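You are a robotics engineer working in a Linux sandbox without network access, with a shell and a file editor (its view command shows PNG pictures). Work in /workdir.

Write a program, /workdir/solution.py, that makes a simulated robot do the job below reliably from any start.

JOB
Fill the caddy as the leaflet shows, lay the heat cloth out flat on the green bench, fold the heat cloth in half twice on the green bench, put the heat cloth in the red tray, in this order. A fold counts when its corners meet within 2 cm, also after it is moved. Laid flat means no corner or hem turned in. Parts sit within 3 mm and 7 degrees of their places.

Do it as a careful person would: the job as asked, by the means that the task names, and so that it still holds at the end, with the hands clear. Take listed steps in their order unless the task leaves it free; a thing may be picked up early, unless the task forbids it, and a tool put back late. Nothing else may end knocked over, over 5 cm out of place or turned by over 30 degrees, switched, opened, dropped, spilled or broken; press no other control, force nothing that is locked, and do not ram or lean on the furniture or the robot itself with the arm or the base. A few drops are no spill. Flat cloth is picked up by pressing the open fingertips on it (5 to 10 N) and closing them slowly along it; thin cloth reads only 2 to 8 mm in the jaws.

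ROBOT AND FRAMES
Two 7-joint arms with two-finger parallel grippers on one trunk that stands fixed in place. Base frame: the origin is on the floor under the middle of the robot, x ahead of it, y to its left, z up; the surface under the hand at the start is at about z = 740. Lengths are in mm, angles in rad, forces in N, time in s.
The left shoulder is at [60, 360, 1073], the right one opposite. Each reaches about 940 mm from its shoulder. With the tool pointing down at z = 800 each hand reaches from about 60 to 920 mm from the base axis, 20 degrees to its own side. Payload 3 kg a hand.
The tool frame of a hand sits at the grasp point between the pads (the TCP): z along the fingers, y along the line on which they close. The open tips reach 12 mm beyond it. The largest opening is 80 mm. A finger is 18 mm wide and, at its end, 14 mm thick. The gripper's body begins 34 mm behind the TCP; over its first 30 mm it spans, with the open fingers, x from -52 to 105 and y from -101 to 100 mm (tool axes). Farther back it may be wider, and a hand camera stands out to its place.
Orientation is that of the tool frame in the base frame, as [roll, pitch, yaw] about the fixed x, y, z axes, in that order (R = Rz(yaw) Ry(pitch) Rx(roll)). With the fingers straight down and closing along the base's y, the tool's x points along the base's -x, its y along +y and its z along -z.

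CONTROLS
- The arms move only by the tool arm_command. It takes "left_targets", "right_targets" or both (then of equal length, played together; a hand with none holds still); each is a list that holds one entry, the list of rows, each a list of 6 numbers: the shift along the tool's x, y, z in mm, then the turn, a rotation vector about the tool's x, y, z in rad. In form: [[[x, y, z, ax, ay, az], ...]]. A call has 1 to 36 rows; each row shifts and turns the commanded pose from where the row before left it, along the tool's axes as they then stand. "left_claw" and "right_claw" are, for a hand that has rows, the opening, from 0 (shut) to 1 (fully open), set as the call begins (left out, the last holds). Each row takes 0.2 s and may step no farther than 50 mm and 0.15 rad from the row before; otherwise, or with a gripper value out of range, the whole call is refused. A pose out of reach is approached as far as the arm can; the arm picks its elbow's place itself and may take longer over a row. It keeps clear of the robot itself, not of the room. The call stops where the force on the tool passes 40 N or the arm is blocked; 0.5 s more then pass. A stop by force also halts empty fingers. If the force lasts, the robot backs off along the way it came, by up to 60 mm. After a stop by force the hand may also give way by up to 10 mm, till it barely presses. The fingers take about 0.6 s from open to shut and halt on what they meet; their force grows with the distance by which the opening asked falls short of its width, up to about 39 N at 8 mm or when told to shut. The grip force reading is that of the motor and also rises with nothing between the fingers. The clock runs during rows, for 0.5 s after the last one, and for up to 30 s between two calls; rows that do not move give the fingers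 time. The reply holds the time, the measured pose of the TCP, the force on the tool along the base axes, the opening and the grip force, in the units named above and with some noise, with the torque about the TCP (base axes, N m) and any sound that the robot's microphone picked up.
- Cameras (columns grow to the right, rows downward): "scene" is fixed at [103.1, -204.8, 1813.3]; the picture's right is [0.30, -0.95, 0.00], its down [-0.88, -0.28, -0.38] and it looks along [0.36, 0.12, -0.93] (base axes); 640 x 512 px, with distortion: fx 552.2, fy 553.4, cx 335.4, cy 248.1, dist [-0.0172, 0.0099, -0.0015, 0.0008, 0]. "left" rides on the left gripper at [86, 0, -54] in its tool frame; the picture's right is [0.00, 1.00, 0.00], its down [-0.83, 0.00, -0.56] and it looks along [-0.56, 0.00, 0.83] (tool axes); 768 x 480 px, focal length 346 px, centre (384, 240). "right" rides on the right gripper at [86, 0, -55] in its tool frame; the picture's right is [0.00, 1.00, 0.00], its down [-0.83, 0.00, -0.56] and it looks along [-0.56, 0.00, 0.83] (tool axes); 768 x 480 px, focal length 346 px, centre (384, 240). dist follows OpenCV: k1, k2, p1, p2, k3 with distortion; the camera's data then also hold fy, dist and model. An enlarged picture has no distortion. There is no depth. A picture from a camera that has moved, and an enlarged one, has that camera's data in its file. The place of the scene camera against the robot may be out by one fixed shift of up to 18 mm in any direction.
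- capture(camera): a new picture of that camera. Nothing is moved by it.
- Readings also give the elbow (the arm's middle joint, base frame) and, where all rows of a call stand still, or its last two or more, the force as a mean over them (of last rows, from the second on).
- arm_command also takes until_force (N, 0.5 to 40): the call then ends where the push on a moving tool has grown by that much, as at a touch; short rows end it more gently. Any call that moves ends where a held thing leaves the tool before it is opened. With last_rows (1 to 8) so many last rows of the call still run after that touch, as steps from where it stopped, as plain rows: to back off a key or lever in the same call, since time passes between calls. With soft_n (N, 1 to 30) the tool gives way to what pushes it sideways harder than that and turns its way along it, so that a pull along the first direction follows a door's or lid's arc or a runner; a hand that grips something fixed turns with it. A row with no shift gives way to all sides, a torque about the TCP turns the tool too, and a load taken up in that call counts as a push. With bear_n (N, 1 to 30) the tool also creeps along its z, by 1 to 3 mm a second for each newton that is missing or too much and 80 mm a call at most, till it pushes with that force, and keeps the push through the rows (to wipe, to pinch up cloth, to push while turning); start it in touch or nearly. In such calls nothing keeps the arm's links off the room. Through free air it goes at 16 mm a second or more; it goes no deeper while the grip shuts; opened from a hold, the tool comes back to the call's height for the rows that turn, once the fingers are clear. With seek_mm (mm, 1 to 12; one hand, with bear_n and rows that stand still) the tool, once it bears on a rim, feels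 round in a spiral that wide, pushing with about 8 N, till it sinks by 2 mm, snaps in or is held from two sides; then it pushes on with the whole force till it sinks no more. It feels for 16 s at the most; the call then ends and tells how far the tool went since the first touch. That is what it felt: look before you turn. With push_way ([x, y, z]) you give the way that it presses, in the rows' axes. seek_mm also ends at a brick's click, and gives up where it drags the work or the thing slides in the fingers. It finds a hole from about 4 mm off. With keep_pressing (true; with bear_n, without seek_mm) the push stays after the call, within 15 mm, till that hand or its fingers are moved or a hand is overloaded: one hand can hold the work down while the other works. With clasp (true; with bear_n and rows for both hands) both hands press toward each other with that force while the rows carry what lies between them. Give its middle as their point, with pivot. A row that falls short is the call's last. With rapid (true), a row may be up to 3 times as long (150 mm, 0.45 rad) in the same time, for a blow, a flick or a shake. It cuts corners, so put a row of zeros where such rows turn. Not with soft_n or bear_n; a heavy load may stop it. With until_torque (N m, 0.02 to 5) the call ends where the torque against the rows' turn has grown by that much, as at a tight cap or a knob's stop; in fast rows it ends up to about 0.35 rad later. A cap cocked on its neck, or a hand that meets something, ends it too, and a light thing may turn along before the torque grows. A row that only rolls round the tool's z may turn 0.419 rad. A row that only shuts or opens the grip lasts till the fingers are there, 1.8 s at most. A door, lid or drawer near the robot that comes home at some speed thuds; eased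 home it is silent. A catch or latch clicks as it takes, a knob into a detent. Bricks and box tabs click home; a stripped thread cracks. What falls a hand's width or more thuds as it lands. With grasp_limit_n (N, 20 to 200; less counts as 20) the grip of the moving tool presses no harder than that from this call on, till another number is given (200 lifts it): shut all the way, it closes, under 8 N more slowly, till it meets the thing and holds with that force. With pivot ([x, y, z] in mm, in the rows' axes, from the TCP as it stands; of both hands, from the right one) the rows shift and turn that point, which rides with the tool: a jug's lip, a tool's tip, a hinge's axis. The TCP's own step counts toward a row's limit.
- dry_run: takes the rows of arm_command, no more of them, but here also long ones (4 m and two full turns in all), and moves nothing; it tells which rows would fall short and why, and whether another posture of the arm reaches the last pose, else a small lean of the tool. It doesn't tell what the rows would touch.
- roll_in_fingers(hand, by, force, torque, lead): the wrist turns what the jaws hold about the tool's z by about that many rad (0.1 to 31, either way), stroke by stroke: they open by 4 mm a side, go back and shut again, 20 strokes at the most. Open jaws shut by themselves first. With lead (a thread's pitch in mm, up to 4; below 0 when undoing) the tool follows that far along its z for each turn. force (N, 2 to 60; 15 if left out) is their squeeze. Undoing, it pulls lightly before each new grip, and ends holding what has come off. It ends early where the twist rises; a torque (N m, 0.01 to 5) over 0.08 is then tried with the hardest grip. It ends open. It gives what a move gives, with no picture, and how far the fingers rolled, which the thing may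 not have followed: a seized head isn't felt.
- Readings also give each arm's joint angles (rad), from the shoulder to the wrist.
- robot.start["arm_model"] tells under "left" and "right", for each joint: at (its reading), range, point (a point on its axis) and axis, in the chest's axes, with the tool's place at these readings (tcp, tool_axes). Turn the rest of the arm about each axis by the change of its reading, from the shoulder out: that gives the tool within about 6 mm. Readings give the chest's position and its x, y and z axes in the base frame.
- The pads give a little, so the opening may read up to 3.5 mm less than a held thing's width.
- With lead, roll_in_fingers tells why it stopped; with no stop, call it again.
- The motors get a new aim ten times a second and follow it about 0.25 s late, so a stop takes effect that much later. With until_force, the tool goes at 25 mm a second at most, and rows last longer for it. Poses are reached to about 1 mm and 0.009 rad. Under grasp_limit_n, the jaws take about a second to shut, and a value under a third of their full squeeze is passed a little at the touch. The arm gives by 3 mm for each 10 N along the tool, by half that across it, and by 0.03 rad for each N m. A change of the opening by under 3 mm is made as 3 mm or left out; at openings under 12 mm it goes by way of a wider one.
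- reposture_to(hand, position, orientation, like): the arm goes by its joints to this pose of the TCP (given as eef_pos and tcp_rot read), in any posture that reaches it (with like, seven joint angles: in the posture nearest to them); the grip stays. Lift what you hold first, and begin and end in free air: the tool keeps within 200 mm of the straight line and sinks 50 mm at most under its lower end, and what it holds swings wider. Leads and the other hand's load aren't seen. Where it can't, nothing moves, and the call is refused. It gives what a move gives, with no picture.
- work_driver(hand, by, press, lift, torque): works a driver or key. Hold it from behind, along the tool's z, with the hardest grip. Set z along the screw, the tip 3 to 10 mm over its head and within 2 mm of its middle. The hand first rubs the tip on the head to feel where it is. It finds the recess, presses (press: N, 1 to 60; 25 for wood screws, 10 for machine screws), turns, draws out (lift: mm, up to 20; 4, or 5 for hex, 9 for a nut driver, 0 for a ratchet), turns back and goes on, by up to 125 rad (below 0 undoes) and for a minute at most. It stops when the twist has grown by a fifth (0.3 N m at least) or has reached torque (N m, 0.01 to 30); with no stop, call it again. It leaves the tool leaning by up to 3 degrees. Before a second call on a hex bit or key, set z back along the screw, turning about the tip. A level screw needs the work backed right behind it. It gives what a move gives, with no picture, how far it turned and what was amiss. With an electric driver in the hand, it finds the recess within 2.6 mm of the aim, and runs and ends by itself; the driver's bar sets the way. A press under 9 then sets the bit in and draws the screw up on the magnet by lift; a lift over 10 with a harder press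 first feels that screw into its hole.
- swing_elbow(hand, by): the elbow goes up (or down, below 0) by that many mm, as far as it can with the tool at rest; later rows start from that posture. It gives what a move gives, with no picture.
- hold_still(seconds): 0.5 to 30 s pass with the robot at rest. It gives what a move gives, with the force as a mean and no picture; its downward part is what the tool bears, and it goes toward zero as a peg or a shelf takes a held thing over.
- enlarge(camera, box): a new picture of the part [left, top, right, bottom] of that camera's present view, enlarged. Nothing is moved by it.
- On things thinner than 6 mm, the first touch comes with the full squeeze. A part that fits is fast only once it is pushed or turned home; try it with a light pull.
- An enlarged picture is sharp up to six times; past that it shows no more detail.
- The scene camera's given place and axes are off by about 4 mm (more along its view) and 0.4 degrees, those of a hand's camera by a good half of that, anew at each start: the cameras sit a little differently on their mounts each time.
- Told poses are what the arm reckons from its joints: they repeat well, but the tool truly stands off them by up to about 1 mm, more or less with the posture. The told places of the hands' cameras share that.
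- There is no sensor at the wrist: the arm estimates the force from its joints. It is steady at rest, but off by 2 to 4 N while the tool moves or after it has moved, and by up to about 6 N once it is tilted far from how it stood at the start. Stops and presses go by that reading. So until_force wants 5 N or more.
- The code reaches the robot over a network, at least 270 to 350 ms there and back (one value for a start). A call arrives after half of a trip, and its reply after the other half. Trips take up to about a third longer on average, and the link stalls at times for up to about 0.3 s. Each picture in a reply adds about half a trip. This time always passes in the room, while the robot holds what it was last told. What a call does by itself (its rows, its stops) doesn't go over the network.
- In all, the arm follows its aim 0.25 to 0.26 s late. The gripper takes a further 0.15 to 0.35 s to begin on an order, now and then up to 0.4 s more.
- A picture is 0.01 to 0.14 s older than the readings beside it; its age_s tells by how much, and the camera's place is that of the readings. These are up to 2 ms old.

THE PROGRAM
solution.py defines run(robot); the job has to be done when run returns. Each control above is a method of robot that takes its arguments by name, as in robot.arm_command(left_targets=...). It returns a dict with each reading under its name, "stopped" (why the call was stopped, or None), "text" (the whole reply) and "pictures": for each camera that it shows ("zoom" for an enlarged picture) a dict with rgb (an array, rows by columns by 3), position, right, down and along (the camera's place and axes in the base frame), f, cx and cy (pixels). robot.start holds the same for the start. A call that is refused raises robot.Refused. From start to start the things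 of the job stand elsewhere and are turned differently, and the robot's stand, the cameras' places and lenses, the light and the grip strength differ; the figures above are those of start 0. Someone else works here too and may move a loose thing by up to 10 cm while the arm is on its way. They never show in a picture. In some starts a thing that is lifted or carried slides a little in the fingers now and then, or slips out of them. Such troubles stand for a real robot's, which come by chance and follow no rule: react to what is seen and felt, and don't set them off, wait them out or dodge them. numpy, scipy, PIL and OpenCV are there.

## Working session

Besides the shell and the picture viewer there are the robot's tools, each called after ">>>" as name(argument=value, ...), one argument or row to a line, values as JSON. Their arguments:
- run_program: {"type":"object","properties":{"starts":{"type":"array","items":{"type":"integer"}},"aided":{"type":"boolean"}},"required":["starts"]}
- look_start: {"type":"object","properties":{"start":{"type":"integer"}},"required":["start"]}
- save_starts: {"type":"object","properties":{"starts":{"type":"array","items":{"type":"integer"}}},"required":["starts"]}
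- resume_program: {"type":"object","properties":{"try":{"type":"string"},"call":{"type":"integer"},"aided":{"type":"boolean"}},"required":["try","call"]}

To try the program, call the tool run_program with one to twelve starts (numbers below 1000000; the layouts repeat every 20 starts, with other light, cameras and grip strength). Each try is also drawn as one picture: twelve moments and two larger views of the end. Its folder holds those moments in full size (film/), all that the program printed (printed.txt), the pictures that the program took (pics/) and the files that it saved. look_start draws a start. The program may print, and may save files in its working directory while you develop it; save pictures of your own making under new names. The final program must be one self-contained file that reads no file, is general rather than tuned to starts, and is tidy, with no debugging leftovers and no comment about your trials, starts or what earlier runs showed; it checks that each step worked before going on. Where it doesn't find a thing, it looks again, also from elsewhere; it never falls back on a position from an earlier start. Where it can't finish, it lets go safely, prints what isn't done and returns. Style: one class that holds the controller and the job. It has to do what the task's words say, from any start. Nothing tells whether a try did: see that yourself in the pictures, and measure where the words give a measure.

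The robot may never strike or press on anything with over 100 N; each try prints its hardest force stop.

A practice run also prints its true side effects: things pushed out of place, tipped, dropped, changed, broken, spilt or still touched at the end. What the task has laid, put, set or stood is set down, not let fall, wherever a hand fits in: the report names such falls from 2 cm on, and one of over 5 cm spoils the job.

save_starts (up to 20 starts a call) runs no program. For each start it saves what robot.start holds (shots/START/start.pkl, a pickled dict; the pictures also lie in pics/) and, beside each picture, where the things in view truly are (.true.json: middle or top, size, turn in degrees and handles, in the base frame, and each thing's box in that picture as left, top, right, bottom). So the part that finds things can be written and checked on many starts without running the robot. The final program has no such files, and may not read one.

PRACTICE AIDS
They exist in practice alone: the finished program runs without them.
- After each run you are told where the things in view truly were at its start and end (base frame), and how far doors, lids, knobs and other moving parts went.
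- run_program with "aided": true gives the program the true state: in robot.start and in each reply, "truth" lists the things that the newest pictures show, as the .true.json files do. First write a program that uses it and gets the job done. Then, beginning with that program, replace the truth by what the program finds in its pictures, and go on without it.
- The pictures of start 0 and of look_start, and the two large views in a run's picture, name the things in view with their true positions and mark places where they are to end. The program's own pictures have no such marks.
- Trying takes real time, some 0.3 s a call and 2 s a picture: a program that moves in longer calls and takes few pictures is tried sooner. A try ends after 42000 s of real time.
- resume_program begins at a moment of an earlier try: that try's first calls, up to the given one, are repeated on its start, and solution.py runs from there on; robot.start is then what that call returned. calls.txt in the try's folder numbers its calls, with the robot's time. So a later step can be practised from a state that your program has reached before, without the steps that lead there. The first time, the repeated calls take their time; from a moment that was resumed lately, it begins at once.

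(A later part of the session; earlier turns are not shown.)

```bash
cd /workdir && cat src/60_cloth.py
```

```text
    # ------------------------------------------------------------ handling the cloth

    def free_room(self, cells):
        """How far places are from the things on the bench and from its edge."""
        return np.minimum(self.room_at(cells), -gap(self.bench, cells))

    def spot_cloth(self):
        """The rough place of the cloth, from wide views."""
        cells = grid((150, -700), (1000, 700), 5)
        views = [self.look_from(place, 1230) for place in ((520, 150), (520, -80))]
        for view, thing in product(views, self.things()):
            hide(view, thing)
        mask = largest(heap(views, cells) & (gap(self.bench, cells) < -10))
        return cells[mask].mean(0) if mask.any() else self.tray[:2]

    def see_tray(self):
        """Measure the tray's place again, with the right camera."""
        views = [self.look_from(self.tray[:2] + shift, 1230, hand='right') for shift in ((30, 250), (30, 0))]
        self.cameras['right'].cast = views[0].cast = views[1].cast = colour_cast(views)
        self.tray = find_tray(views, find_bench(views))

    def align_camera(self, hand):
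        """Correct the place of a hand's camera, by looking down at the bench both ways round."""
        place = (SHOULDERS[hand][:2] + (420, 0)) * (1, 0.45)
        yaw = bearing(place - SHOULDERS[hand][:2])
        views = [self.look_from(place, 1230, 34, yaw + turn, hand=hand) for turn in (90, -90)]
        shift = mounting_shift(views, grid(place - 300, place + 300, 1.5))
        self.note('aligned', hand, shift)
        self.cameras[hand].error[:2] += shift

    def see_cloth(self, place):
        """The cloth from three places above it. Follows it if it is not where it was expected."""
        for _ in range(4):
            hand, yaw = ('left', 70) if norm(place - self.tray[:2]) > 170 else ('right', -70)
            views = [self.look_from(place + turned(offset, yaw), 1230, pitch, yaw, at(place, BENCH), 255, hand)
                     for *offset, pitch in ((150, -115, 46), (150, 115, 46), (20, 0, 34))]
            for view, thing in product(views, self.things()):
                hide(view, thing)
            cells = grid(place - 260, place + 260, 1.25)
            cloth = find_cloth(views, cells, gap(self.bench, cells) < -3)
            self.note('cloth', cloth and (cloth.centre, cloth.share))
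            if cloth is None:
                place = self.spot_cloth()
                continue
            cloth.views = views
            middle = (cloth.outline.min(0) + cloth.outline.max(0)) / 2
            if norm(middle - place) < 20 or norm(cloth.outline - place).max() < 250:
                break
            place = middle
        if cloth is None:
            raise Unfinished('the cloth was not found')
        return cloth

    def has_cloth(self, hand):
        return 0.9 < self.width(hand) < 13

    def approach(self, plans):
        """Bring the open hands over the pinches of the first plan that the arms can follow, and give it."""
        for hand in SHOULDERS:
            self.park(hand)
        for plan in plans:
            paths = {hand: self.way(hand, self.pose(hand), raised(pose, 880), 960) for hand, pose in plan.poses.items()}
            onward = getattr(plan, 'paths', plan.poses)
            if hands_apart(self.steps(paths, 40)) and self.can_follow(
                    {hand: np.vstack([paths[hand], pose, onward[hand]]) for hand, pose in plan.poses.items()}):
                if self.move(paths, opening={hand: pinch.opening for hand, pinch in plan.pinches.items()}, rest=1):
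                    return plan
                for hand in SHOULDERS:
                    self.park(hand)
        return None

    def touch(self, poses, heights):
        """Lower hands over the cloth's heights to their poses on the bench, the last bit slowly."""
        def above(rises):
            return {hand: [pose + (0, 0, rise, 0, 0, 0) for rise in rises(hand)] for hand, pose in poses.items()}

        if not self.move(above(lambda hand: [8 + heights[hand]]), step=15):
            return False
        self.move(above(lambda hand: [4, 2.8, 1.8, 0.8, 0, -0.6, -1.2]), step=4, until_force=25)
        return True

    def pinch(self, poses, heights, force=7):
        """Raise a ridge of cloth between the pressed fingertips, ease off and shut them on it.

        Gives the hands that then hold it.
        """
        if not self.touch(poses, heights):
            return []
        self.grip(poses, None, rows=3, bear_n=force)
        pressed = {hand: self.pose(hand) for hand in poses}
        self.grip(poses, np.clip(0.42 * min(map(self.width, poses)), 14, 20), rows=2, bear_n=force)
        rise = 2.0 if self.readings['stopped'] else 2 + 0.3 * force  # a stop takes the give out of the arms
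        self.move({hand: pose + (0, 0, rise, 0, 0, 0) for hand, pose in pressed.items()}, step=4, rest=2)
        self.shut(poses)
        return [hand for hand in poses if self.has_cloth(hand)]

    def shut(self, hands):
        """Shut the fingers. Those that halt with little force get a new start."""
        for last in (False, False, True):
            self.grip(hands, 0, rows=2)
            self.note('pinch', [(h, self.pose(h)[2].round(1), self.width(h), self.readings[h + '_finger_force']) for h in hands])
            hands = [hand for hand in hands if self.readings[hand + '_finger_force'] < 9]
            if last or not hands:
                break
            self.grip(hands, 13, rows=2)

    def undo_pinch(self, poses, opening):
        """Open the fingers and lift them a little. A ridge that they held is drawn flat again."""
        holding = {hand: pose for hand, pose in poses.items() if self.has_cloth(hand)}
        if holding:
            self.grip(holding, 14, rows=2)
            self.touch(holding, dict.fromkeys(holding, 0))
            self.grip(holding, None, rows=3, bear_n=7)
            self.grip(holding, opening, rows=2, bear_n=7)
        self.move({hand: self.pose(hand) + (0, 0, 20, 0, 0, 0) for hand in poses}, step=6)
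        self.grip(poses, opening, rows=3)

    def release(self, hands, opening=36):
        """Let go of the cloth and rise from it slowly."""
        self.grip(hands, opening, rows=2)
        self.rise(hands)

    def rise(self, hands):
        self.move({hand: [self.pose(hand) + (0, 0, 15, 0, 0, 0)] for hand in hands}, step=5)
        self.move({hand: [raised(self.pose(hand), 900)] for hand in hands}, step=22)

    def line(self):
        """The middle between the hands, the direction square to the line that joins them, and their distance."""
        left, right = self.pose('left'), self.pose('right')
        return (left + right)[:2] / 2, wrap(bearing(left - right) - 90), norm((left - right)[:2])

    def swing(self, stations, **options):
        """Lead both hands, facing each other, through stations (x, y, height, direction, distance)."""
        middle, angle, span = self.line()
        stations = np.vstack([np.r_[middle, self.pose('left')[2], angle, span], stations])
        paths = {hand: [] for hand in SHOULDERS}
        for index, (start, end) in enumerate(zip(stations, stations[1:])):
            count = int(max(norm(end[:3] - start[:3]) / 90, abs(end[3] - start[3]) / 15)) + 1
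            for share in np.arange(1, count + 1) / count:
                for hand, pose in facing(start + (end - start) * share).items():
                    if index == 0:
                        pose[3:] += (1 - share) * (self.pose(hand) - facing(start)[hand])[3:]
                    paths[hand].append(pose)
        return self.move(paths, **options)

    def lay_with_both(self, way, flip):
        """Lift the cloth by two points, stretch it, and lay it on the work square along a way (1 or -1)."""
        middle, angle, span = self.line()
        span = min(span, max(span - 20, 150))
        if not self.move({hand: raised(self.pose(hand), max(860, self.pose(hand)[2])) for hand in SHOULDERS}, step=22):
            return
        x, y, turn = self.square
        self.swing([(*(middle + (x, y)) / 2, 1050, angle, span), (x, y, HANG, turn, span)], rest=1)
        self.note('hanging', self.line(), [(self.width(h), self.force(h)) for h in SHOULDERS])
        if not all(map(self.has_cloth, SHOULDERS)):
            return
        loose = self.swing([(x, y, HANG, turn, CLOTH - 2 * INSET + 8)], step=2.5, until_force=6)
        span = self.line()[2] - (0 if loose else 12)
        self.note('taut', span, [(self.width(h), self.force(h)) for h in SHOULDERS])
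        if not all(map(self.has_cloth, SHOULDERS)):
            return
        ahead = heading(turn) * way
        hem = across(ahead) * np.linspace(-CLOTH / 2, CLOTH / 2, 11)[:, None]
        for reach in range(125 if flip else 147, 0, -12):
            end = self.square[:2] + ahead * reach
            run = next((run for run in range(380, 330, -10) if self.room_at(end - ahead * run + hem).min() > 5), 330)
            paths = {hand: laying_path(hand, pose[:2], pose[3], -ahead * run, 1075, self.obstacles())
                     for hand, pose in facing((*end, HANG, turn, span)).items()}
            if all(path is not None for path in paths.values()):
                self.note('lay', way, reach, run)
                if self.swing([(*(end - ahead * run), HANG - 15, turn, span)], step=30):
                    self.lay(paths)
                return

    def lay(self, paths):
        """Let the hanging cloth come to rest at the start of the paths, lay it down along them, and let go."""
        if (self.move({hand: path[0] for hand, path in paths.items()}, step=30, rest=3)
                and self.move({hand: path[1:-1] for hand, path in paths.items()})):
            self.move({hand: path[-1] for hand, path in paths.items()}, step=10)
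            self.note('laid', [self.width(h) for h in paths])
            self.release(list(paths))

    def lay_with_one(self, hand):
        """Lift the cloth by one point and lay it along a diagonal of the work square."""
        self.park(OTHER[hand])
        side, now = 1 if hand == 'left' else -1, self.pose(hand)
        paths = (laying_path(hand, self.square[:2] + heading(angle) * reach, angle, -400 * heading(angle), 1200, self.obstacles())
                 for reach in range(190, 0, -15) for angle in self.square[2] + side * np.array([45, -45]))
        path = next((path for path in paths if path is not None), None)
        if path is None:
            raise Unfinished('there is no room to lay the cloth out')
        self.move({hand: raised(now, max(860, now[2]))}, step=22)
        self.move({hand: [air_pose(hand, (now[:2] + self.square[:2]) / 2, 1100, now[3]),
                          air_pose(hand, self.square[:2], 1200, path[0, 3])]})
        self.lay({hand: path})

    def put_cloth_down(self):
        """If the cloth is still held, lay it out with one hand."""
        holding = list(filter(self.has_cloth, SHOULDERS))
        if holding:
            self.grip(holding[1:] or [OTHER[holding[0]]], 50, rows=2)
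            self.lay_with_one(holding[0])

    def rub(self, cloth, spots, way, pinned):
        """Lead shut fingertips along a track over the cloth."""
        plan = self.approach(rubbing_plans(cloth, spots, way, pinned, self.obstacles()))
        if plan is None:
            return
        self.show(cloth, plan, 'rub')
        if self.touch(plan.poses, dict.fromkeys(plan.poses, 4)):
            self.move({plan.hand: plan.track}, step=6)
        self.rise(plan.poses)
        self.note('rubbed', self.truth())

    def relay(self, cloth, holds, flip=False):
        """Take the cloth by one or two of its holds and lay it out, turned over if asked.

        Gives the pinches by which it was held, or None if it was left as it lay, since one missed.
        """
        for hold in holds:
            hold.worth *= 0.6 ** sum(norm(hold.place - spot) < 45 for spot in self.avoided)
        plan = self.approach(spreading_plans(cloth, holds, self.obstacles()))
        if plan is None:
            raise Unfinished('the cloth is out of reach')
        self.show(cloth, plan, ('FLIP ' if flip else '') + ' '.join(f'{p.kind[:2]}{p.worth:.1f}' for h, p in sorted(plan.pinches.items())))
        self.note('kinds', {hand: pinch.kind for hand, pinch in plan.pinches.items()})
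        hands = self.pinch(plan.poses, {hand: 0.6 * height_near(cloth, pose[:2], 25) for hand, pose in plan.poses.items()})
        if len(hands) < len(plan.poses) and not (hands and len(self.avoided) > 3):
            self.avoided += [pinch.place for hand, pinch in plan.pinches.items() if hand not in hands]
            self.undo_pinch(plan.poses, 36)
            self.rise(plan.poses)
            return None
        if len(hands) == 2:
            middle, angle, _ = self.line()
            self.lay_with_both(1 if ((middle - cloth.centre) @ heading(angle) > 0) != flip else -1, flip)
        self.put_cloth_down()
        self.avoided = [self.pose(hand)[:2] for hand in hands if plan.pinches[hand].kind == 'hem']
        return plan.pinches

    def unfold(self, place):
        """Open a fold that went wrong and lies at a pose, by the top layer's corners opposite its crease."""
        self.make_room()
        cloth = self.see_cloth(place[:2])
        holds = find_holds(cloth, deep=True)
        self.relay(cloth, [hold for hold in holds if (hold.place - cloth.centre) @ heading(place[2]) < -55] or holds)

    def spread_cloth(self):
        """Lay the cloth out and rub it smooth till it lies flat.

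        It is held by ever better holds, and at last by two corners. Where that opens nothing, two layers may
        have been held, and the next holds are deep. What rubbing does not open is turned in underneath;
        for that the cloth is laid the other side up.
        """
        def tries(flaw):
            return sum(norm(flaw.place - old.place) < 30 and flaw.way @ old.way > 0.5
                       and max(flaw.lack, flaw.height) > 0.7 * max(old.lack, old.height) for old in rubbed)

        place, rubbed, hung, share = self.spot_cloth(), [], 0, 0
        for _ in range(60):
            cloth = self.see_cloth(place)
            place, flaws = cloth.centre, find_flaws(cloth)
            self.note('flaws', is_flat(cloth), [(f.place.round(), round(f.lack), round(f.height), round(f.thickness), 'T' * bool(f.tent), tries(f)) for f in flaws])
            nearly = cloth.share > 0.8 and all(flaw.lack < 75 for flaw in flaws)
            flaw = min(flaws, key=tries, default=None)
            if nearly and flaw and tries(flaw) < 2 and len(rubbed) < 6 and (hung or all(each.lack < 20 for each in flaws)):
                self.rub(cloth, smoothing(flaw, tries(flaw)), flaw.way, pinned=True)
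                rubbed.append(flaw)
            elif is_flat(cloth) and all(flaw.lack < 13 and flaw.height < 20 for flaw in flaws):
                self.show(cloth, None, 'FLAT')
                return cloth
            else:
                flip = nearly and hung > 0 and (hung > 1 or not flaws or max(flaws, key=lambda flaw: flaw.lack).height < 12)
                deep = abs(cloth.share - share) < 0.04 and share < 0.7
                pinches = self.relay(cloth, find_holds(cloth, deep), flip)
                if pinches:
                    wide = len(pinches) == 2 and norm(pinches['left'].place - pinches['right'].place) > 265
                    place, rubbed, hung = self.square[:2], [], 1 if flip else hung + (wide and not deep or nearly)
                    share = 0 if deep else cloth.share
        raise Unfinished('the cloth could not be laid flat')
```

```bash
cd /workdir && cat src/35_cloth_plans.py
```

```text
# ---------------------------------------------------------------- planning for the cloth
# A pinch has a place, an opening, and the direction along which it raises a ridge of cloth.

FINGERTIP = np.array([0.0, 0.0, 12.0])
HANG = 1120.0   # height from which the cloth hangs free
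INSET = 15.0    # how far from a side of the cloth the fingers take it
STAND = 160.0   # x of the front of the robot's own stand


def hem_pinch(cloth, hold, side):
    """The pinch that takes a hold by its hem ahead (side 1) or back (-1). It is worth more on flat cloth.

    One fingertip stands on the bench, and the other draws the hem up against it.
    """
    hem = hold.hems[int(side < 0)]
    inward = across(hem) * side
    place = hold.place + hem * (hold.angle < 125) * (INSET + max(90 - hold.angle, 0) / 3)
    edge = (cloth.outline - place) @ np.transpose([hem, inward])
    place = place + inward * (15 + 22 * hold.deep + edge[(np.abs(edge) < (11, 6)).all(1), 1].min(initial=0))
    under = place + grid((-7, -7), (8, 30), 7).reshape(-1, 2) @ [hem, inward]
    heights = np.where(value_at(cloth, cloth.mask, under) > 0.5, value_at(cloth, cloth.heights, under), 25)
    return Record(place=place, along=bearing(hem), opening=39, roll=0.0 if hold.deep else 2.0 * side, kind='corner' if hold.angle < 125 else 'hem',
                  worth=hold.worth * np.interp(np.percentile(heights, 70), (5, 12, 25), (1, 0.7, 0.3)))


def hand_points(pose):
    """Points on the bulky parts of a hand."""
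    body = [(x, y, -z) for x in (-27, 27) for y in range(-100, 101, 25) for z in (35, 100)]
    rest = [(x, 0, -z) for x in (-52, 106) for z in (48, 100)] + [(*point, -180) for point in ring(58, 12)[0]]
    return pose[:3] + orientation(pose).apply(body + rest)


def hands_apart(rows):
    """Whether the hands keep clear of each other in each row of their poses."""
    return all(clearance(one, 80, hand_points(other))[0] > 18 for row in rows for one, other in combinations(row, 2))


def bench_poses(hand, place, yaw, roll, opening, points):
    """The poses with the fingertips on the bench that are in reach and clear, best first, with their costs."""
    poses = np.array([
        pose_with(FINGERTIP, at(place, BENCH + np.abs(np.sin(np.radians([pitch, roll]))) @ (9, opening / 2 + 12)),
                  tool_pose(place, 0, yaw, pitch, roll)) for pitch in (0, -8, 8, -16, 16, -24, 24, 32)])
    poses = poses[np.maximum(strain(hand, poses), strain(hand, raised(poses, 900))) < 0]
    rooms = clearance(poses, opening, points[norm(points[:, :2] - place) < 300], closing=True) if len(poses) else []
    return sorted(((pose, 0.25 * abs(pose[4]) + 0.7 * max(15 - room, 0))
                   for pose, room in zip(poses, rooms) if room > 5), key=lambda each: each[1])


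def bench_pose(*arguments):
    """The best of these poses, or None, with its cost."""
    return next(iter(bench_poses(*arguments)), (None, np.inf))


def air_pose(hand, place, height, yaw, wish=(0, 0)):
    """A pose in the air, with its pitch and roll as near to a wish as the arm's reach allows."""
    leans = sorted(product(range(-40, 41, 10), repeat=2), key=lambda lean: np.hypot(*lean))
    poses = np.array([tool_pose(place, height, yaw, *np.add(wish, lean)) for lean in leans])
    return poses[np.maximum(strain(hand, poses), 0).argmin()]


def room_along(path, opening, points):
    """How near the hand comes to any of the points on its way through the poses."""
    return clearance(np.linspace(path[:-1], path[1:], 8).reshape(-1, 6), opening, points).min()


def laying_path(hand, place, yaw, back, height, points):
    """The slanting way on which a hand lays hanging cloth down at a place, or None if it has no room."""
    for end, _ in bench_poses(hand, place, yaw, 0, 40, points):
        path = np.array([air_pose(hand, place + back * share, 765 + (height - 765) * share, yaw, end[4:])
                         for share in (1, 0.75, 0.5, 0.25)]
                        + [end + np.r_[10 * unit(back), 13, 0, 0, 0], end + (0, 0, 5, 0, 0, 0)])
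        if room_along(np.vstack([path, raised(end, 900)]), 36, points) > 10:
            return path
    return None


def facing(station):
    """The poses of hands that face each other at a station: (x, y, height, direction, distance)."""
    x, y, height, angle, span = station
    return {hand: air_pose(hand, (x, y) - heading(angle + yaw) * span / 2, height, angle + yaw)
            for hand, yaw in OUTWARD.items()}


def pinch_plans(pinches, points):
    """Ways to make one or two pinches, best first: the pose of each hand, its pinch, and a cost."""
    plans = []
    for hands in (['left', 'right'], ['right', 'left']):
        held = dict(zip(hands, pinches))
        if len(held) == 2 and unit(held['left'].place - held['right'].place)[1] < -0.1:
            continue
        options = []
        for hand, pinch in held.items():
            other = held.get(OTHER[hand])
            line = bearing(other.place - pinch.place) if other else pinch.along
            natural = OUTWARD[hand] + wrap(line - OUTWARD[hand]) + wrap(pinch.along - line)
            options.append([
                [(pose, cost + 0.08 * abs(turn) * bool(other) + 4 * (wrap(line - OUTWARD[hand] + 20) / 90) ** 2)
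                 for pose, cost in bench_poses(hand, pinch.place, natural + turn, pinch.roll * (-1 if turn else 1),
                                               pinch.opening, points)] for turn in (0, -180, 180)])
        for leans in product(*options):
            for choice in sorted(product(*leans), key=lambda choice: sum(cost for _, cost in choice)):
                poses, costs = zip(*choice)
                if len(poses) == 1 or clearance(poses[0], 80, hand_points(poses[1]))[0] > 20:
                    plans.append(Record(poses=dict(zip(hands, poses)), pinches=held, cost=sum(costs)))
                    break
    return sorted(plans, key=lambda plan: plan.cost)


def spreading_plans(cloth, holds, points):
    """Ways to take the cloth by two holds that seem to be on one hem, or else by one hold, best first."""
    firsts, seconds = ([(hold, hem_pinch(cloth, hold, side)) for hold in holds] for side in (1, -1))
    choices = [(pinch.worth - 1, [pinch]) for _, pinch in firsts + seconds]
    for (first, one), (second, other) in product(firsts, seconds):
        hem, span = (second.along - first.along) % (2.0 * len(cloth.outline)), norm(second.place - first.place)
        if hem < CLOTH + 50 and norm(other.place - one.place) > 135:
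            choices.append((one.worth + other.worth + np.interp(hem / span, (1.3, 1.8), (0.8, 0))
                            + np.interp(span, (150, 230, 305, 318, 342, 360), (0, 0.2, 0.25, 0.45, 0.45, -0.4)), [one, other]))
    choices.sort(key=lambda choice: -choice[0])
    for first in range(0, len(choices), 8):
        plans = [(plan.cost - 70 * worth, plan) for worth, pinches in choices[first:first + 8]
                 for plan in pinch_plans(pinches, points)[:3]]
        yield from (plan for _, plan in sorted(plans, key=lambda each: each[0])[:6])


def pats(spots, between):
    """Stations (ahead, rise) at which shut fingertips press down gently, with their rise in between."""
    return [(spot, rise) for spot in spots for rise in (between, 4, 2.8, 1.8, 0.9, 0, 0, 0, 2, between)]


def track(place, way, stations):
    """The points, with their heights over the bench, of stations (ahead, rise) from a place on."""
    return np.array([np.r_[place + way * ahead, rise] for ahead, rise in stations])


def smoothing(flaw, tries):
    """The track of shut fingertips that mends a flaw.

    A tent would roll under if stroked: its ridge is pressed inward and down, and then drawn out again. What is
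    turned in on top opens under a light stroke, and its crease is pressed. A pleat that stays is pulled out.
    """
    if flaw.tent and flaw.lack < 20:
        ridge = min(1.2 * flaw.lack - 18, 0)
        stations = ([(ridge, flaw.height + 6), (ridge - 1, flaw.height), (0.3 * ridge - 12, 0.55 * flaw.height)]
                    + pats([-17], 3)[2:-2] + [(flaw.lack * share - 17, 0.9) for share in (0.25, 0.5, 0.75, 1)]
                    + pats([flaw.lack - 17], 5)[4:])
    elif tries and flaw.lack > 12:
        stations = pats([-20], 12)[:-2] + [(min(flaw.lack, 40) - 18, 0)]
    else:
        creases = [spot for spot in (-24, -15, -6, 3, 12) if min(flaw.lack, 20) - 30 < spot < flaw.lack - 3]
        stations = [(-flaw.lack - 28, 3.2)] + pats(creases, 3.2) + [(flaw.lack + 14, 3.2)]
    return track(flaw.place, flaw.way, stations)


def rubbing_plans(cloth, spots, way, pinned, points):
    """Ways to lead shut fingertips along a track, best first. If asked, the other hand pins the cloth."""
    inside = cloth.cells[grown(cloth.mask, -20)]
    pins = [(inside[norm(inside - spots[0, :2] + turned(way, turn) * distance).argmin()], abs(turn) / 5)
            for turn, distance in product((0, -35, 35), (170, 230))] if pinned else []
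    plans = []
    for pin, cost in pins + [(None, 100)]:
        tips = [Record(place=spot, along=bearing(way * side), opening=0, roll=0.0, kind='rub')
                for spot, side in ((spots[-1, :2], -1), (pin, 1)) if spot is not None]
        for plan in pinch_plans(tips, points)[:3]:
            plan.hand, *others = plan.poses
            plan.track = plan.poses[plan.hand] + np.pad(spots - at(spots[-1], 0), ((0, 0), (0, 3)))
            start = plan.poses[plan.hand] = plan.track[0] + (0, 0, 1.2, 0, 0, 0)
            plan.cost += cost
            if clearance(start, 0, points)[0] > 5 and all(
                    clearance(start, 0, hand_points(plan.poses[other]))[0] > 20 for other in others):
                plans.append(plan)
    return sorted(plans, key=lambda plan: plan.cost)


def halving_paths(poses, place):
    """Each hand's way to lift the cloth, lay it at a pose, and press the new crease forward and flat.

    The way down is shallow at first, so that the hems trail, and then drags the layers no more.
    """
    stations = [(-240, 196), (-240, 171), (-82, 110), (-38, 60), (-7, 20), (0, 7),
                (2, 26), (4, 18), (11, 13), (16, 8), (19, 2)]
    left, right = poses['left'], poses['right']
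    middle, turn = (left + right)[:2] / 2, wrap(place[2] + 90 - bearing(left - right), 180)
    return {hand: np.array([pose + (0, 0, 196, 0, 0, 0)] + [
        np.r_[placed((65 + ahead, 0), place) + turned(pose[:2] - middle, turn), pose[2:] + (rise, turn, 0, 0)]
        for ahead, rise in stations]) for hand, pose in poses.items()}


def ridge_pinch(middle, inward):
    """The pinch that raises a ridge square to a hem."""
    return Record(place=middle + inward * INSET, along=bearing(inward), kind='fold', opening=45, roll=0.0)


def halving_plans(middles, room_at, points):
    """Ways to pinch both ends of a middle line of the flat cloth and lay it folded at a place, best first."""
    area = np.vstack([ring(1.0, 40, square=True)[0], (0, 0)]) * (CLOTH / 4 + 45, CLOTH / 2) - (45, 0)
    plans = [plan for ends in (middles[::2], middles[1::2])
             for plan in pinch_plans([ridge_pinch(end, unit(other - end)) for end, other in (ends, ends[::-1])], points)]
    for plan in sorted(plans, key=lambda plan: plan.cost):
        facing_angle = bearing(plan.poses['left'] - plan.poses['right']) - 90
        angles = facing_angle + np.add.outer((0, -20, 20, -45, 45, -70, 70, 90), (0, 180)).ravel()
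        ways = ((place, halving_paths(plan.poses, place)) for place in resting_places(room_at, area, angles, (500, -70)))
        free = ((place, paths) for place, paths in ways if all(
            strain(hand, path).max() < 0 and room_along(path[2:7], 40, points) > 10 for hand, path in paths.items()))
        for place, paths in islice(free, 4):
            turn = wrap(place[2] - facing_angle, 180)
            yield Record(**vars(plan), place=place, paths=paths, turn=turn, below=place[2] - turn)


def drawing_tracks(front, tray, room_at):
    """Tracks (x, y, rise, turn) that draw a hanging cloth up over the bench's front edge, best first.

    Where the gap between bench and stand is narrow, they sway on the way down, so that no layer stays on an edge.
    They go on across the bench, and turn right till the cloth that trails behind points at the tray.
    """
    start, skew, radius, tracks = max(front - 60, (front + STAND) / 2), -55, 183, []
    sways = np.resize([30, -30], 12) * (front - STAND < 100)
    descent = [(0, 265), *zip(sways, range(225, 60, -14)), (0, 31), (15, 16)]
    for (beside, turn), run in product(((400, 70), (370, 70), (345, 65), (330, 60), (315, 55), (300, 50)), (325, 295, 265)):
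        lane, turns = tray[1] + beside, np.linspace(0, -turn, 8)
        arc = (front + run, lane) + radius * across(heading(skew + turns) - heading(skew))
        track = np.vstack([[(start + ahead, lane, rise, 0) for ahead, rise in descent],
                           np.column_stack([arc, 16 + 0 * turns, turns]), np.r_[arc[-1] + heading(-turn) * 12, 12, -turn]])
        room = room_at(grid((front + 40, lane), (front + 260, lane + 125), 20)).min()
        tracks.append((max(10 - room, 0) - 0.05 * beside - 0.5 * turn - 0.3 * run, track))
    return sorted(tracks, key=lambda each: each[0])


def quartering_plans(middle, inward, tracks, lean, points):
    """Ways to take a halved cloth by the middle of its crease and lead it along one of the tracks, best first.

    The hand begins with a lean away from the cloth, and turns by 45 degrees as it rises. So the cloth hangs flat,
    folded again, with all its corners lowest. Drawn over an edge, its layers stay taut and do not shift on each other.
    At last the hand turns back, which bends the held end of the new crease up into a fin.
    """
    bends = [(0, 11.4, 0.25), (0, 10.4, 0.5), (0, 9.4, 0.75), (0, 8.4, 1), (-3, 7.4, 1)]
    spot, plans = middle + inward * 17, []
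    for hand, side, turns in product(SHOULDERS, (1, -1), (-360, 0, 360)):
        pinch = pose_with(FINGERTIP, at(spot, BENCH + 3.4), tool_pose(spot, 0, bearing(inward * side) + turns, -lean * side))
        lift = pinch + [np.r_[inward * 30, 120, 0, 10 * side, 0], np.r_[inward * 140, 265, 0, 45 * side, 0]]
        if strain(hand, np.vstack([pinch, raised(pinch, 900), lift])).max() > 0 or clearance(pinch, 42, points)[0] < 8:
            continue
        for (cost, track), yaw in product(tracks, (-270, -90, 90, 270)):
            end, angle, twist = track[-1, :2], track[-1, 3], 45 * side * np.sin(np.radians(yaw))
            lay = [pose_with(FINGERTIP, at(place, BENCH + rise), tool_pose(place, 0, yaw + turn, (45 - lean) * side))
                   for *place, rise, turn in track]
            bend = [pose_with(FINGERTIP, at(end + heading(angle + twist) * ahead, BENCH + rise),
                              lay[-1] + np.r_[0, 0, 0, twist, -45 * side, 0] * share) for ahead, rise, share in bends]
            slack = -strain(hand, np.vstack([pinch, lift, lay, bend])).max()
            if slack > 0 and room_along(np.array(lay + bend[1::3]), 30, points) > 10:
                plans.append(Record(poses={hand: pinch}, paths={hand: np.vstack([lift, lay, bend])}, twist=twist,
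                                    pinches={hand: Record(place=spot, along=bearing(inward), opening=42)},
                                    place=np.r_[end - heading(angle) * 88, angle],
                                    cost=cost + abs(yaw - pinch[3]) / 20 - min(slack, 60) / 2))
    return sorted(plans, key=lambda plan: plan.cost)


def stowing_path(grip, angle, tray):
    """The way on which a hand draws the folded cloth, whose diagonal has an angle, square into the tray.

    The cloth trails like a cart, and the hand turns with it. It never hangs, so its layers stay together.
    """
    knots = np.repeat(grip[:2] + grid((-240, -240), (241, 241), 20).reshape(-1, 2), 4, 0)
    corners = tray[2] + np.resize([-135, -45, 45, 135], len(knots))
    shares = np.linspace(0, 1, 21)[:, None, None]
    points = (1 - shares) ** 2 * grip[:2] + 2 * shares * (1 - shares) * knots + shares ** 2 * (tray[:2] + heading(corners) * 80)
    steps, turns, skews = np.diff(points, axis=0), [0 * corners], []
    for step in steps:
        skews.append(wrap(bearing(step.T) - angle - turns[-1]))
        turns.append(turns[-1] + np.degrees(np.sin(np.radians(skews[-1])) * norm(step) / 150))
    rises = np.minimum(3 + norm(points - grip[:2]), 60)
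    paths = grip + np.dstack([points - grip[:2], rises, turns, 0 * points])
    costs = (np.abs(wrap(angle + turns[-1] - corners)) + 0.15 * np.abs(skews).max(0) + 0.02 * norm(steps).sum(0)
             + np.maximum(strain('right', paths.reshape(-1, 6)), 0).reshape(rises.shape).max(0))
    path = paths[1:, costs.argmin()]
    return np.vstack([path, path[-1] + np.r_[heading(corners[costs.argmin()]) * 22, -54, 0, 0, 0]])


def stowing_plans(foot, outward, angle, tray):
    """Ways for the right hand to take the folded cloth by a fin, and to draw it into the tray, best first."""
    plans = []
    for turn in range(-450, 451, 180):
        grip = tool_pose(foot, BENCH + 17.5, bearing(outward) + turn)
        start, path = grip + np.r_[outward * 12, -1.5, 0, 0, 0], stowing_path(grip, angle, tray)
        if clearance(start, 36, tray_points(tray))[0] > 2:
            plans.append(Record(poses={'right': start}, paths={'right': path}, grip=grip,
                                pinches={'right': Record(place=foot, along=bearing(outward) + 90, opening=36)},
                                cost=strain('right', path).max() + 0.3 * np.abs(path[:, 3] - 45).max()))
    return sorted(plans, key=lambda plan: plan.cost)[:2]


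def resting_places(room_at, area, angles, wish):
    """Poses near a wish at which the points of an area have room, best first; early angles are liked better."""
    centres = grid((310, -330), (800, 200), 20).reshape(-1, 2)
    found = []
    for rank, angle in enumerate(angles):
        room = room_at(centres[:, None] + turned(area, angle)).min(1)
        costs = 0.1 * norm(centres - wish) + 2 * rank + np.interp(room, (-200, 15, 35, 70), (700, 40, 8, 0))
        found += [(cost, np.append(centre, angle)) for cost, centre in zip(costs, centres)]
    return [pose for _, pose in sorted(found, key=lambda each: each[0])[:250]]


def work_square(room_at, points):
    """The pose at which the spread cloth has most room while both hands reach its corners."""
    centres = grid((330, -330), (800, 200), 10).reshape(-1, 2)
    area = np.vstack([ring(1.0, 56, square=True)[0], grid((-1, -1), (1.1, 1.1), 0.4).reshape(-1, 2)]) * CLOTH / 2
    spots = {hand: np.array([(-1, y), (1, y)]) * (CLOTH / 2 - INSET) for hand, y in (('left', 1), ('right', -1))}
    found = []
    for angle in range(-30, 31, 5):
        room = room_at(centres[:, None] + turned(area, angle)).min(1)
        cost = 0.2 * abs(angle) + np.interp(room, (-200, 15, 35, 70), (700, 25, 5, 0))
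        for hand, corners in spots.items():
            level = norm(centres[:, None] + turned(corners, angle) - SHOULDERS[hand][:2])
            cost += 0.15 * np.maximum(level.max(1) - 680, 0) + 0.15 * np.maximum(350 - level.min(1), 0)
        found += [(cost[index], np.append(centres[index], angle)) for index in np.argsort(cost)[:40]]

    def full_cost(candidate):
        cost, pose = candidate
        return cost + sum(min(bench_pose(hand, place, OUTWARD[hand] + pose[2], 0, 40, points)[1], 40)
                          for hand, corners in spots.items() for place in placed(corners, pose))

    return min(sorted(found, key=lambda candidate: candidate[0])[:200], key=full_cost)[1]
```

```bash
cd /workdir && cat src/30_cloth_vision.py src/40_control.py
```

```text
# ---------------------------------------------------------------- seeing the cloth

CLOTH = 330.0
CLOTH_TOP = BENCH + 1.5


def height_map(views, cells):
    """The height of the surface over each cell, from where the grain of the views agrees best."""
    def smooth(image, width):
        return cv2.GaussianBlur(image, (0, 0), width)

    grains = []
    for view in views:
        grey = np.log(view.rgb.mean(-1) + 10)
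        grain = smooth(grey, 0.8) - smooth(grey, 3.0)
        grains.append(np.dstack([grain / np.sqrt(smooth(grain ** 2, 3.0) + 1e-5), view.free]))
    levels = np.r_[np.arange(-3, 15, 1.0), np.arange(15, 70, 2.0)]
    agreement = []
    for level in levels:
        seen = [sample(view, grain, at(cells, BENCH + level)) for view, grain in zip(views, grains)]
        pairs = [(one[..., 1] * other[..., 1], one[..., 0] * other[..., 0]) for one, other in combinations(seen, 2)]
        agreement.append(smooth(sum(free * match for free, match in pairs), 3.0)
                         / np.maximum(smooth(sum(free for free, _ in pairs), 3.0), 0.5))
    return np.float32(levels[np.argmax(agreement, 0)]), np.max(agreement, 0)


def mounting_shift(views, cells):
    """How far a camera is out sideways, from two views that it took at one place, half a turn apart."""
    points, step = at(cells, CLOTH_TOP), cells[1, 0, 0] - cells[0, 0, 0]
    first, second = (cv2.GaussianBlur(blend([view], 'bench', points)[0], (0, 0), 2) for view in views)
    free = grown(blend(views, 'bench', points)[1] > 1.99, -12)
    with suppress(cv2.error):
        warp = cv2.findTransformECC(first, second, np.eye(2, 3, dtype=np.float32), cv2.MOTION_TRANSLATION,
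                                    (3, 50, 1e-5), np.uint8(free), 5)[1]
        return np.clip(warp[::-1, 2] * step @ views[0].axes[:2, :2] / 2, -9, 9)
    return np.zeros(2)


def outline_of(mask, cells, spacing=2.0):
    """The border of a mask as evenly spaced points, counterclockwise."""
    border = max(cv2.findContours(np.uint8(mask), cv2.RETR_EXTERNAL, cv2.CHAIN_APPROX_NONE)[0], key=len)[:, 0]
    points = cells[border[:, 1], border[:, 0]]
    points = sum(np.roll(points, shift, 0) * weight for shift, weight in ((-1, 0.25), (0, 0.5), (1, 0.25)))
    if cv2.contourArea(np.float32(points), oriented=True) < 0:
        points = points[::-1]
    lengths = np.r_[0, np.cumsum(norm(np.diff(points, axis=0)))]
    return np.column_stack([np.interp(np.arange(0, lengths[-1], spacing), lengths, axis) for axis in points.T])


def find_cloth(views, cells, allowed):
    """The cloth as the views show it: its mask, heights, outline and share of its full area. Or None."""
    step = cells[1, 0, 0] - cells[0, 0, 0]
    colour, _ = blend(views, 'cloth', at(cells, CLOTH_TOP))
    mask = largest(opened(binary_fill_holes((colour > 0.6) & allowed), 2 / step))
    if mask.sum() * step ** 2 < 0.05 * CLOTH ** 2:
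        return None
    heights = cv2.medianBlur(height_map(views, cells)[0], 5)
    return Record(cells=cells, mask=mask, heights=heights, outline=outline_of(mask, cells),
                  centre=cells[mask].mean(0), share=mask.sum() * step ** 2 / CLOTH ** 2)


def value_at(cloth, values, points):
    """The values of a map of the cloth's cells at points."""
    indices = (points - cloth.cells[0, 0]) / (cloth.cells[1, 0, 0] - cloth.cells[0, 0, 0])
    return map_coordinates(np.float32(values), np.moveaxis(indices, -1, 0), order=1)


def height_near(cloth, place, radius, percentile=70):
    near = cloth.mask & (norm(cloth.cells - place) < radius)
    return float(np.percentile(cloth.heights[near], percentile)) if near.any() else 0.0


def meeting(first, second):
    """Where two lines meet, each given by a point and a direction."""
    normal = across(second[1])
    slope = first[1] @ normal
    return first[0] + first[1] * ((second[0] - first[0]) @ normal) / (slope if abs(slope) > 1e-6 else 1e-6)


def find_holds(cloth, deep=False):
    """The places of the outline at which the cloth may be taken: its tips, and where it runs straight.

    Each has the directions of its hems, ahead and back, and a worth that is highest for a true corner.
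    A deep hold has both fingers on the cloth, and so takes only the top layer.
    """
    outline = cloth.outline
    back, ahead = (np.roll(outline, shift, 0) - outline for shift in (11, -11))
    angles = (bearing(back.T) - bearing(ahead.T)) % 360
    tips = (angles == minimum_filter1d(angles, 21, mode='wrap')) & (angles < 125)
    straight = (np.abs(angles - 180) < 25) & (np.arange(len(outline)) % 7 == 0)
    holds = []
    for index in np.flatnonzero(tips | straight):
        place = outline[index]
        if tips[index]:
            arms = [outline[(index + way * np.arange(4, 17)) % len(outline)] for way in (1, -1)]
            lines = [(arm.mean(0), unit(arm[-5:].mean(0) - arm[:5].mean(0))) for arm in arms]
            hems, blunt = [way for _, way in lines], norm(meeting(*lines) - place)
            bend = max(np.ptp((arm - point) @ across(way)) for arm, (point, way) in zip(arms, lines))
            worth = (np.interp(angles[index], (45, 75, 103, 125), (0.4, 1, 1, 0.4))
                     * np.interp(bend, (2, 8), (1, 0.6)) * np.interp(blunt, (3, 9), (1, 0.6)))
            place = meeting(*lines) if blunt < 4 else place
        else:
            hems = unit(ahead[index] - back[index]) * [[1], [-1]]
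            worth = np.interp(abs(angles[index] - 180), (8, 25), (0.6, 0.45))
        holds.append(Record(place=place, hems=hems, worth=worth, angle=angles[index], along=2.0 * index, deep=deep))
    return holds


def fit_quadrangle(outline):
    """The corners, counterclockwise, of the four-sided shape that an outline follows."""
    corners = cv2.boxPoints(cv2.minAreaRect(np.float32(outline))).astype(float)
    if cv2.contourArea(np.float32(corners), oriented=True) < 0:
        corners = corners[::-1]
    for reach in (25, 8, 4):
        lines = []
        for start, end in zip(corners, np.roll(corners, -1, 0)):
            way, length = unit(end - start), norm(end - start)
            along, inside = (outline - start) @ way, (outline - start) @ across(way)
            near = (along > 20) & (along < length - 20) & (np.abs(inside) < reach)
            slope, offset = np.polyfit(along[near], inside[near], 1) if near.sum() > 20 else (0, 0)
            lines.append((start + across(way) * offset, unit(way + across(way) * slope)))
        corners = np.array([meeting(lines[index - 1], lines[index]) for index in range(4)])
    return corners


def find_corners(cloth):
    """The corners of a cloth that lies four-sided: where each should be, its true tip, and the way out."""
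    corners = fit_quadrangle(cloth.outline)
    sides = unit(np.roll(corners, -1, 0) - corners)
    ways = unit(np.roll(sides, 1, 0) - sides)
    return corners, cloth.outline[(cloth.outline @ ways.T).argmax(0)], ways


def find_middles(cloth):
    """The middle of each side of a cloth that lies four-sided, halfway between its tips, and the ways in."""
    tips = find_corners(cloth)[1]
    ways = unit(np.roll(tips, -1, 0) - tips)
    middles = (np.roll(tips, -1, 0) + tips) / 2
    for middle, way in zip(middles, ways):
        along, inside = (cloth.outline - middle) @ way, (cloth.outline - middle) @ across(way)
        middle += across(way) * np.median(inside[np.argsort(np.abs(along) + np.abs(inside) / 4)[:9]])
    return middles, across(ways)


def side_toward(cloth, direction):
    """The middle of the side of the cloth that faces a direction, and the way in from there."""
    middles, ways = find_middles(cloth)
    index = (ways @ heading(direction)).argmin()
    return middles[index], ways[index]


def flaw_at(cloth, place, way, lack):
    """What is amiss at a place on the outline: how much cloth is lacking there, and how far it stands up.

    It is a tent if it also stands up well inside the hem's proper line, and a curl otherwise.
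    """
    edge, behind = (height_near(cloth, place - way * depth, 6, 50) for depth in (6, max(25 - lack, 10)))
    thickness = height_near(cloth, place - way * 8, 20)
    height, tent = min(max(edge, behind), 2 * thickness + 3), behind > 8 and thickness > 6.5
    high = cloth.mask & (norm(cloth.cells - place) < 36) & (cloth.heights > 0.75 * height)
    if tent and high.any():
        place = place + across(way) * ((cloth.cells[high].mean(0) - place) @ across(way))
    return Record(place=place, way=way, lack=lack, height=height, tent=tent, thickness=thickness)


def find_flaws(cloth):
    """Where the cloth falls short of a full square or stands up, worst first.

    Of two opposite hems that may be the cause of a lack, the one that is turned in is the thicker.
    """
    tree, (corners, tips, ways) = KDTree(cloth.outline), find_corners(cloth)
    ends = np.where(norm(tips - corners)[:, None] > 9, corners, tips)
    sides = np.roll(ends, -1, 0) - ends
    lacks = np.maximum(CLOTH - 2 - norm(sides), 0)
    shares = np.linspace(0.1, 0.9, 17)[:, None]
    flaws = []
    for index, (corner, end, side) in enumerate(zip(corners, ends, sides)):
        outward = -across(unit(side))
        hem = end + side * shares + outward * np.interp(shares, (0, 1), lacks[[index - 1, index - 3]])
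        for points, way, (most, highest) in ((corner[None], ways[index], (9, 8.5)), (hem, outward, (10, 14))):
            depths, nearest = tree.query(points)
            depths *= value_at(cloth, cloth.mask, points) < 0.5
            found = [flaw_at(cloth, place, unit(point - place + 10 * way) if depth else way, depth)
                     for point, place, depth in zip(points, cloth.outline[nearest], depths)]
            sizes = np.array([max(flaw.lack / most, flaw.height / highest) for flaw in found])
            weights = np.cumsum(sizes ** 3 * (sizes > 1))
            if weights[-1]:
                flaws.append(found[np.searchsorted(weights, weights[-1] / 2)])
    flaws = [flaw for flaw in flaws if flaw.thickness > 4.5 or not any(
        flaw.way @ other.way < -0.95 and other.thickness >= flaw.thickness + 2 for other in flaws)]
    return sorted(flaws, key=lambda flaw: -max(flaw.lack, flaw.height) * min(flaw.thickness + 1, 8))


def side_lengths(corners):
    return norm(np.roll(corners, -1, 0) - corners)


def is_flat(cloth):
    """Whether the cloth is a full square, with straight hems and sharp corners that lie low."""
    corners, tips, ways = find_corners(cloth)
    hems = np.linspace(corners, np.roll(corners, -1, 0), 40)
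    return (side_lengths(corners).min() > CLOTH - 9 and side_lengths(tips).min() > CLOTH - 13
            and KDTree(cloth.outline).query(hems)[0].max() < 8
            and all(height_near(cloth, tip - way * 6, 6, 50) < 11 for tip, way in zip(tips, ways)))


def is_folded(cloth, length, crease):
    """Whether the cloth is a neat rectangle of half its width and a length, with its loose corners together.

    These lie opposite the direction of the crease. A layer that is shifted widens the outline or blunts them.
    """
    corners, tips, _ = find_corners(cloth)
    excess = np.sort(side_lengths(corners)) - np.repeat((CLOTH / 2, length), 2)
    loose = (corners - cloth.centre) @ heading(crease) < -55
    return excess.min() > -5 and excess.max() < 11.5 and (norm(tips - corners) < np.where(loose, 10, 40)).all()


class Unfinished(Exception):
    """A step of the job could not be done."""


class Job:
    """The controller of both arms, and the job that it does with them."""

    def __init__(self, robot):
        self.robot = robot
        self.readings = robot.hold_still(seconds=0.5)
        self.cameras = {hand: self.camera_on(hand) for hand in SHOULDERS}
        self.parking = {'left': tool_pose((400, 330), 1080, -40), 'right': tool_pose((400, -350), 1080, 20)}
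        self.bench = self.leaflet = self.tray = self.tray_home = self.caddy = self.covered = self.square = None
        self.held = None   # the part that was last taken
        self.loose = []    # parts that stand on the bench
        self.seated = []   # parts that stand in the caddy
        self.failures = []  # poses of parts, and of the tool, at which a part could not be taken
        self.avoided = []  # places at which a pinch caught no cloth, or did no good

    # ------------------------------------------------------------ moving

    def pose(self, hand):
        """The tool's pose, with its yaw counted on through the turns that the wrist has made."""
        turn = Rotation.from_euler('xyz', self.readings[hand + '_tcp_rot']) * DOWN.inv()
        pose = np.r_[self.readings[hand + '_eef_pos'], turn.as_euler('ZYX', degrees=True)]
        twist = np.degrees(self.readings[hand + '_joint angles'][6]) * (1 if hand == 'left' else -1)
        rough = bearing(wrist_offset(hand, pose)) + twist
        pose[3] = rough + wrap(pose[3] - rough)
        return pose

    def width(self, hand):
        return self.readings[hand + '_gripper_width']

    def force(self, hand):
        return np.array(self.readings[hand + '_wrist_force'])

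    def steps(self, paths, step):
        """The hands' common way through their paths, as poses by row and hand. All end together."""
        ways = [np.vstack([self.pose(hand), path]) for hand, path in paths.items()]
        corners = np.stack([np.pad(way, ((max(map(len, ways)) - len(way), 0), (0, 0)), 'edge') for way in ways], 1)
        poses = [corners[0]]
        for start, end in zip(corners, corners[1:]):
            turn = (orientation(start).inv() * orientation(start + (end - start) / 100)).magnitude() * 100
            count = max(norm(end[:, :3] - start[:, :3]).max() / step, turn.max() / 0.14, 0.5)
            poses.extend(np.linspace(start, end, int(np.ceil(count)) + 1)[1:])
        return np.array(poses)

    def move(self, paths, step=48.0, opening=None, rest=0, **options):
        """Lead each hand through its pose or list of poses. False if stopped or left short."""
        poses = self.steps(paths, step)
        poses = np.concatenate([poses] + [poses[-1:]] * rest)
        for first in range(0, len(poses) - 1, 36):
            command = dict(options)
            for index, hand in enumerate(paths):
                command[hand + '_targets'] = [rows_between(poses[first:first + 37, index])]
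                if opening is not None:
                    command[hand + '_claw'] = (opening[hand] if isinstance(opening, dict) else opening) / 80
            self.readings = self.robot.arm_command(**command)
            goals = poses[first:first + 37][-1]
            missed = max(norm(self.pose(hand)[:3] - goal[:3]) for hand, goal in zip(paths, goals))
            if self.readings['stopped'] or missed > 12:
                return False
        return True

    def grip(self, hands, opening, rows=1, **options):
        """Set the opening of hands that stand still, or with None keep it."""
        for hand in hands:
            options[hand + '_targets'] = [[[0.0] * 6] * rows]
            if opening is not None:
                options[hand + '_claw'] = opening / 80
        self.readings = self.robot.arm_command(**options)

    def can_follow(self, paths):
        """Whether the arms can go along these paths from where they are."""
        poses = self.steps(paths, 48.0)
        poses = poses[np.unique(np.linspace(0, len(poses) - 1, 37).astype(int))]
        rows = {hand + '_targets': [rows_between(poses[:, index])] for index, hand in enumerate(paths)}
        try:
            return 'every row is in reach' in self.robot.dry_run(**rows)['text']
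        except self.robot.Refused:
            return False

    def way(self, hand, start, goal, height):
        """Poses that lead up to a height at least, across within reach, and down to a goal."""
        def slow_climb(pose, top):  # among the things on the bench the rows are short
            return [raised(pose, level) for level in np.arange(pose[2] + 22, min(top - 10, 930), 22)]

        ends = raised([start, goal], 0)
        ends[:, 2] = np.maximum([start[2], goal[2]], height)
        count = 2 + int(max(norm(ends[1, :3] - ends[0, :3]) / 44, np.abs(ends[1, 3:] - ends[0, 3:]).sum() / 7.8))
        level = within_reach(hand, np.linspace(*ends, count))
        if self.leaflet is not None and height < LEAFLET_TOP + 40:
            if clearance(level, 60, leaflet_points(self.leaflet)).min() < 15:
                return self.way(hand, start, goal, height + 30)
        return np.vstack(slow_climb(start, ends[0, 2]) + [level] + slow_climb(goal, ends[1, 2])[::-1] + [goal])

    def travel(self, hand, goal, height, opening=None):
        """Go to a pose over the top of things, and come to rest there."""
        return self.move({hand: self.way(hand, self.pose(hand), goal, height)}, opening=opening, rest=1)

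    def reach(self, hand, goal, height, opening=None):
        """Travel with an empty hand; where the arm jams, give it its usual posture and try again."""
        if not self.travel(hand, goal, height, opening):
            self.reset_posture(hand)
            if not self.travel(hand, goal, height, opening):
                raise Unfinished(f'the {hand} hand cannot get to {np.round(goal[:3])}')

    def reset_posture(self, hand):
        self.move({hand: within_reach(hand, raised([self.pose(hand)], max(self.pose(hand)[2], 1090)))})
        home = tool_pose(SHOULDERS[hand] + (400, 0, 0), 1120)
        with suppress(self.robot.Refused):
            self.readings = self.robot.reposture_to(
                hand=hand, position=home[:3].tolist(), orientation=orientation(home).as_euler('xyz').tolist(),
                like=[0.1, 0.0, 0.1, 2.2, 0.0, 1.0, 0.2])

    # ------------------------------------------------------------ looking

    def tool(self, hand):
        return self.pose(hand)[:3], orientation(self.pose(hand))

    def camera_on(self, hand):
        """How a hand's camera sits on its tool."""
        view = make_view(self.robot.capture(camera=hand)['pictures'][hand], self.tool(hand), self.width(hand))
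        tcp, turn = self.tool(hand)
        return Record(offset=turn.inv().apply(view.position - tcp), axes=turn.inv().as_matrix() @ view.axes,
                      focal=view.focal, centre=view.centre, size=np.array(view.rgb.shape[1::-1]),
                      error=np.zeros(6), cast=None)

    def look(self, hand, target=None, half=0.0):
        """A view of a hand's camera: all of it, or enlarged to a half width around a target."""
        camera, (tcp, turn) = self.cameras[hand], self.tool(hand)
        if target is None:
            picture = self.robot.capture(camera=hand)['pictures'][hand]
        else:
            local = (turn.inv().apply(target - tcp) - camera.offset) @ camera.axes
            size = np.minimum(camera.size * half * camera.focal / local[2] / camera.size[1], camera.size / 2)
            middle = np.clip(camera.centre + camera.focal * local[:2] / local[2], size, camera.size - size)
            frame = np.r_[middle - size, middle + size].round().astype(int).tolist()
            picture = self.robot.enlarge(camera=hand, box=frame)['pictures']['zoom']
        view = make_view(picture, (tcp, turn), self.width(hand))
        view.cast = camera.cast
        mount(view, camera.error)
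        return view

    def look_from(self, place, height, pitch=34.0, yaw=0.0, target=None, half=0.0, hand='left'):
        """A view with a hand's camera at a place; a pitch of 34 makes it look straight down."""
        self.park(OTHER[hand])
        pose = pose_with(self.cameras[hand].offset, at(place, height), tool_pose(place, 0, yaw, pitch))
        self.reach(hand, within_reach(hand, pose[None])[0], min(pose[2], 1060), opening=80)
        return self.look(hand, target, half)

    def park(self, hand):
        """Take a hand out of the way; first straight away from the other one, if that is near."""
        pose, away = self.pose(hand), self.pose(hand)[:3] - self.pose(OTHER[hand])[:3]
        if norm(pose[:3] - self.parking[hand][:3]) > 20:
            if norm(away) < 230:
                aside = pose + np.r_[unit(away[:2]) * 100, 0, 0.4 * (OUTWARD[hand] - pose[3]), 0, 0]
                self.travel(hand, raised(aside, max(pose[2], 930)), 930)
            self.reach(hand, self.parking[hand], 1000, opening=80)
            if self.readings[hand + '_elbow'][2] < 1320:
                self.note('swing', hand, self.readings[hand + '_elbow'])
                with suppress(self.robot.Refused):
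                    self.readings = self.robot.swing_elbow(hand=hand, by=1400 - self.readings[hand + '_elbow'][2])
                self.note('swung', self.readings[hand + '_elbow'])

    def things(self, but=None):
        """Points on each thing that rises high above the bench."""
        return ([caddy_points(self.caddy), leaflet_points(self.leaflet)]
                + [part_points(part.name, part.pose) for part in self.loose if part is not but]
                + [part_points(part.name, self.hole_pose(part.hole), HOLE_FLOOR) for part in self.seated])

    def obstacles(self, but=None):
        return np.vstack(self.things(but) + [tray_points(self.tray)])
```

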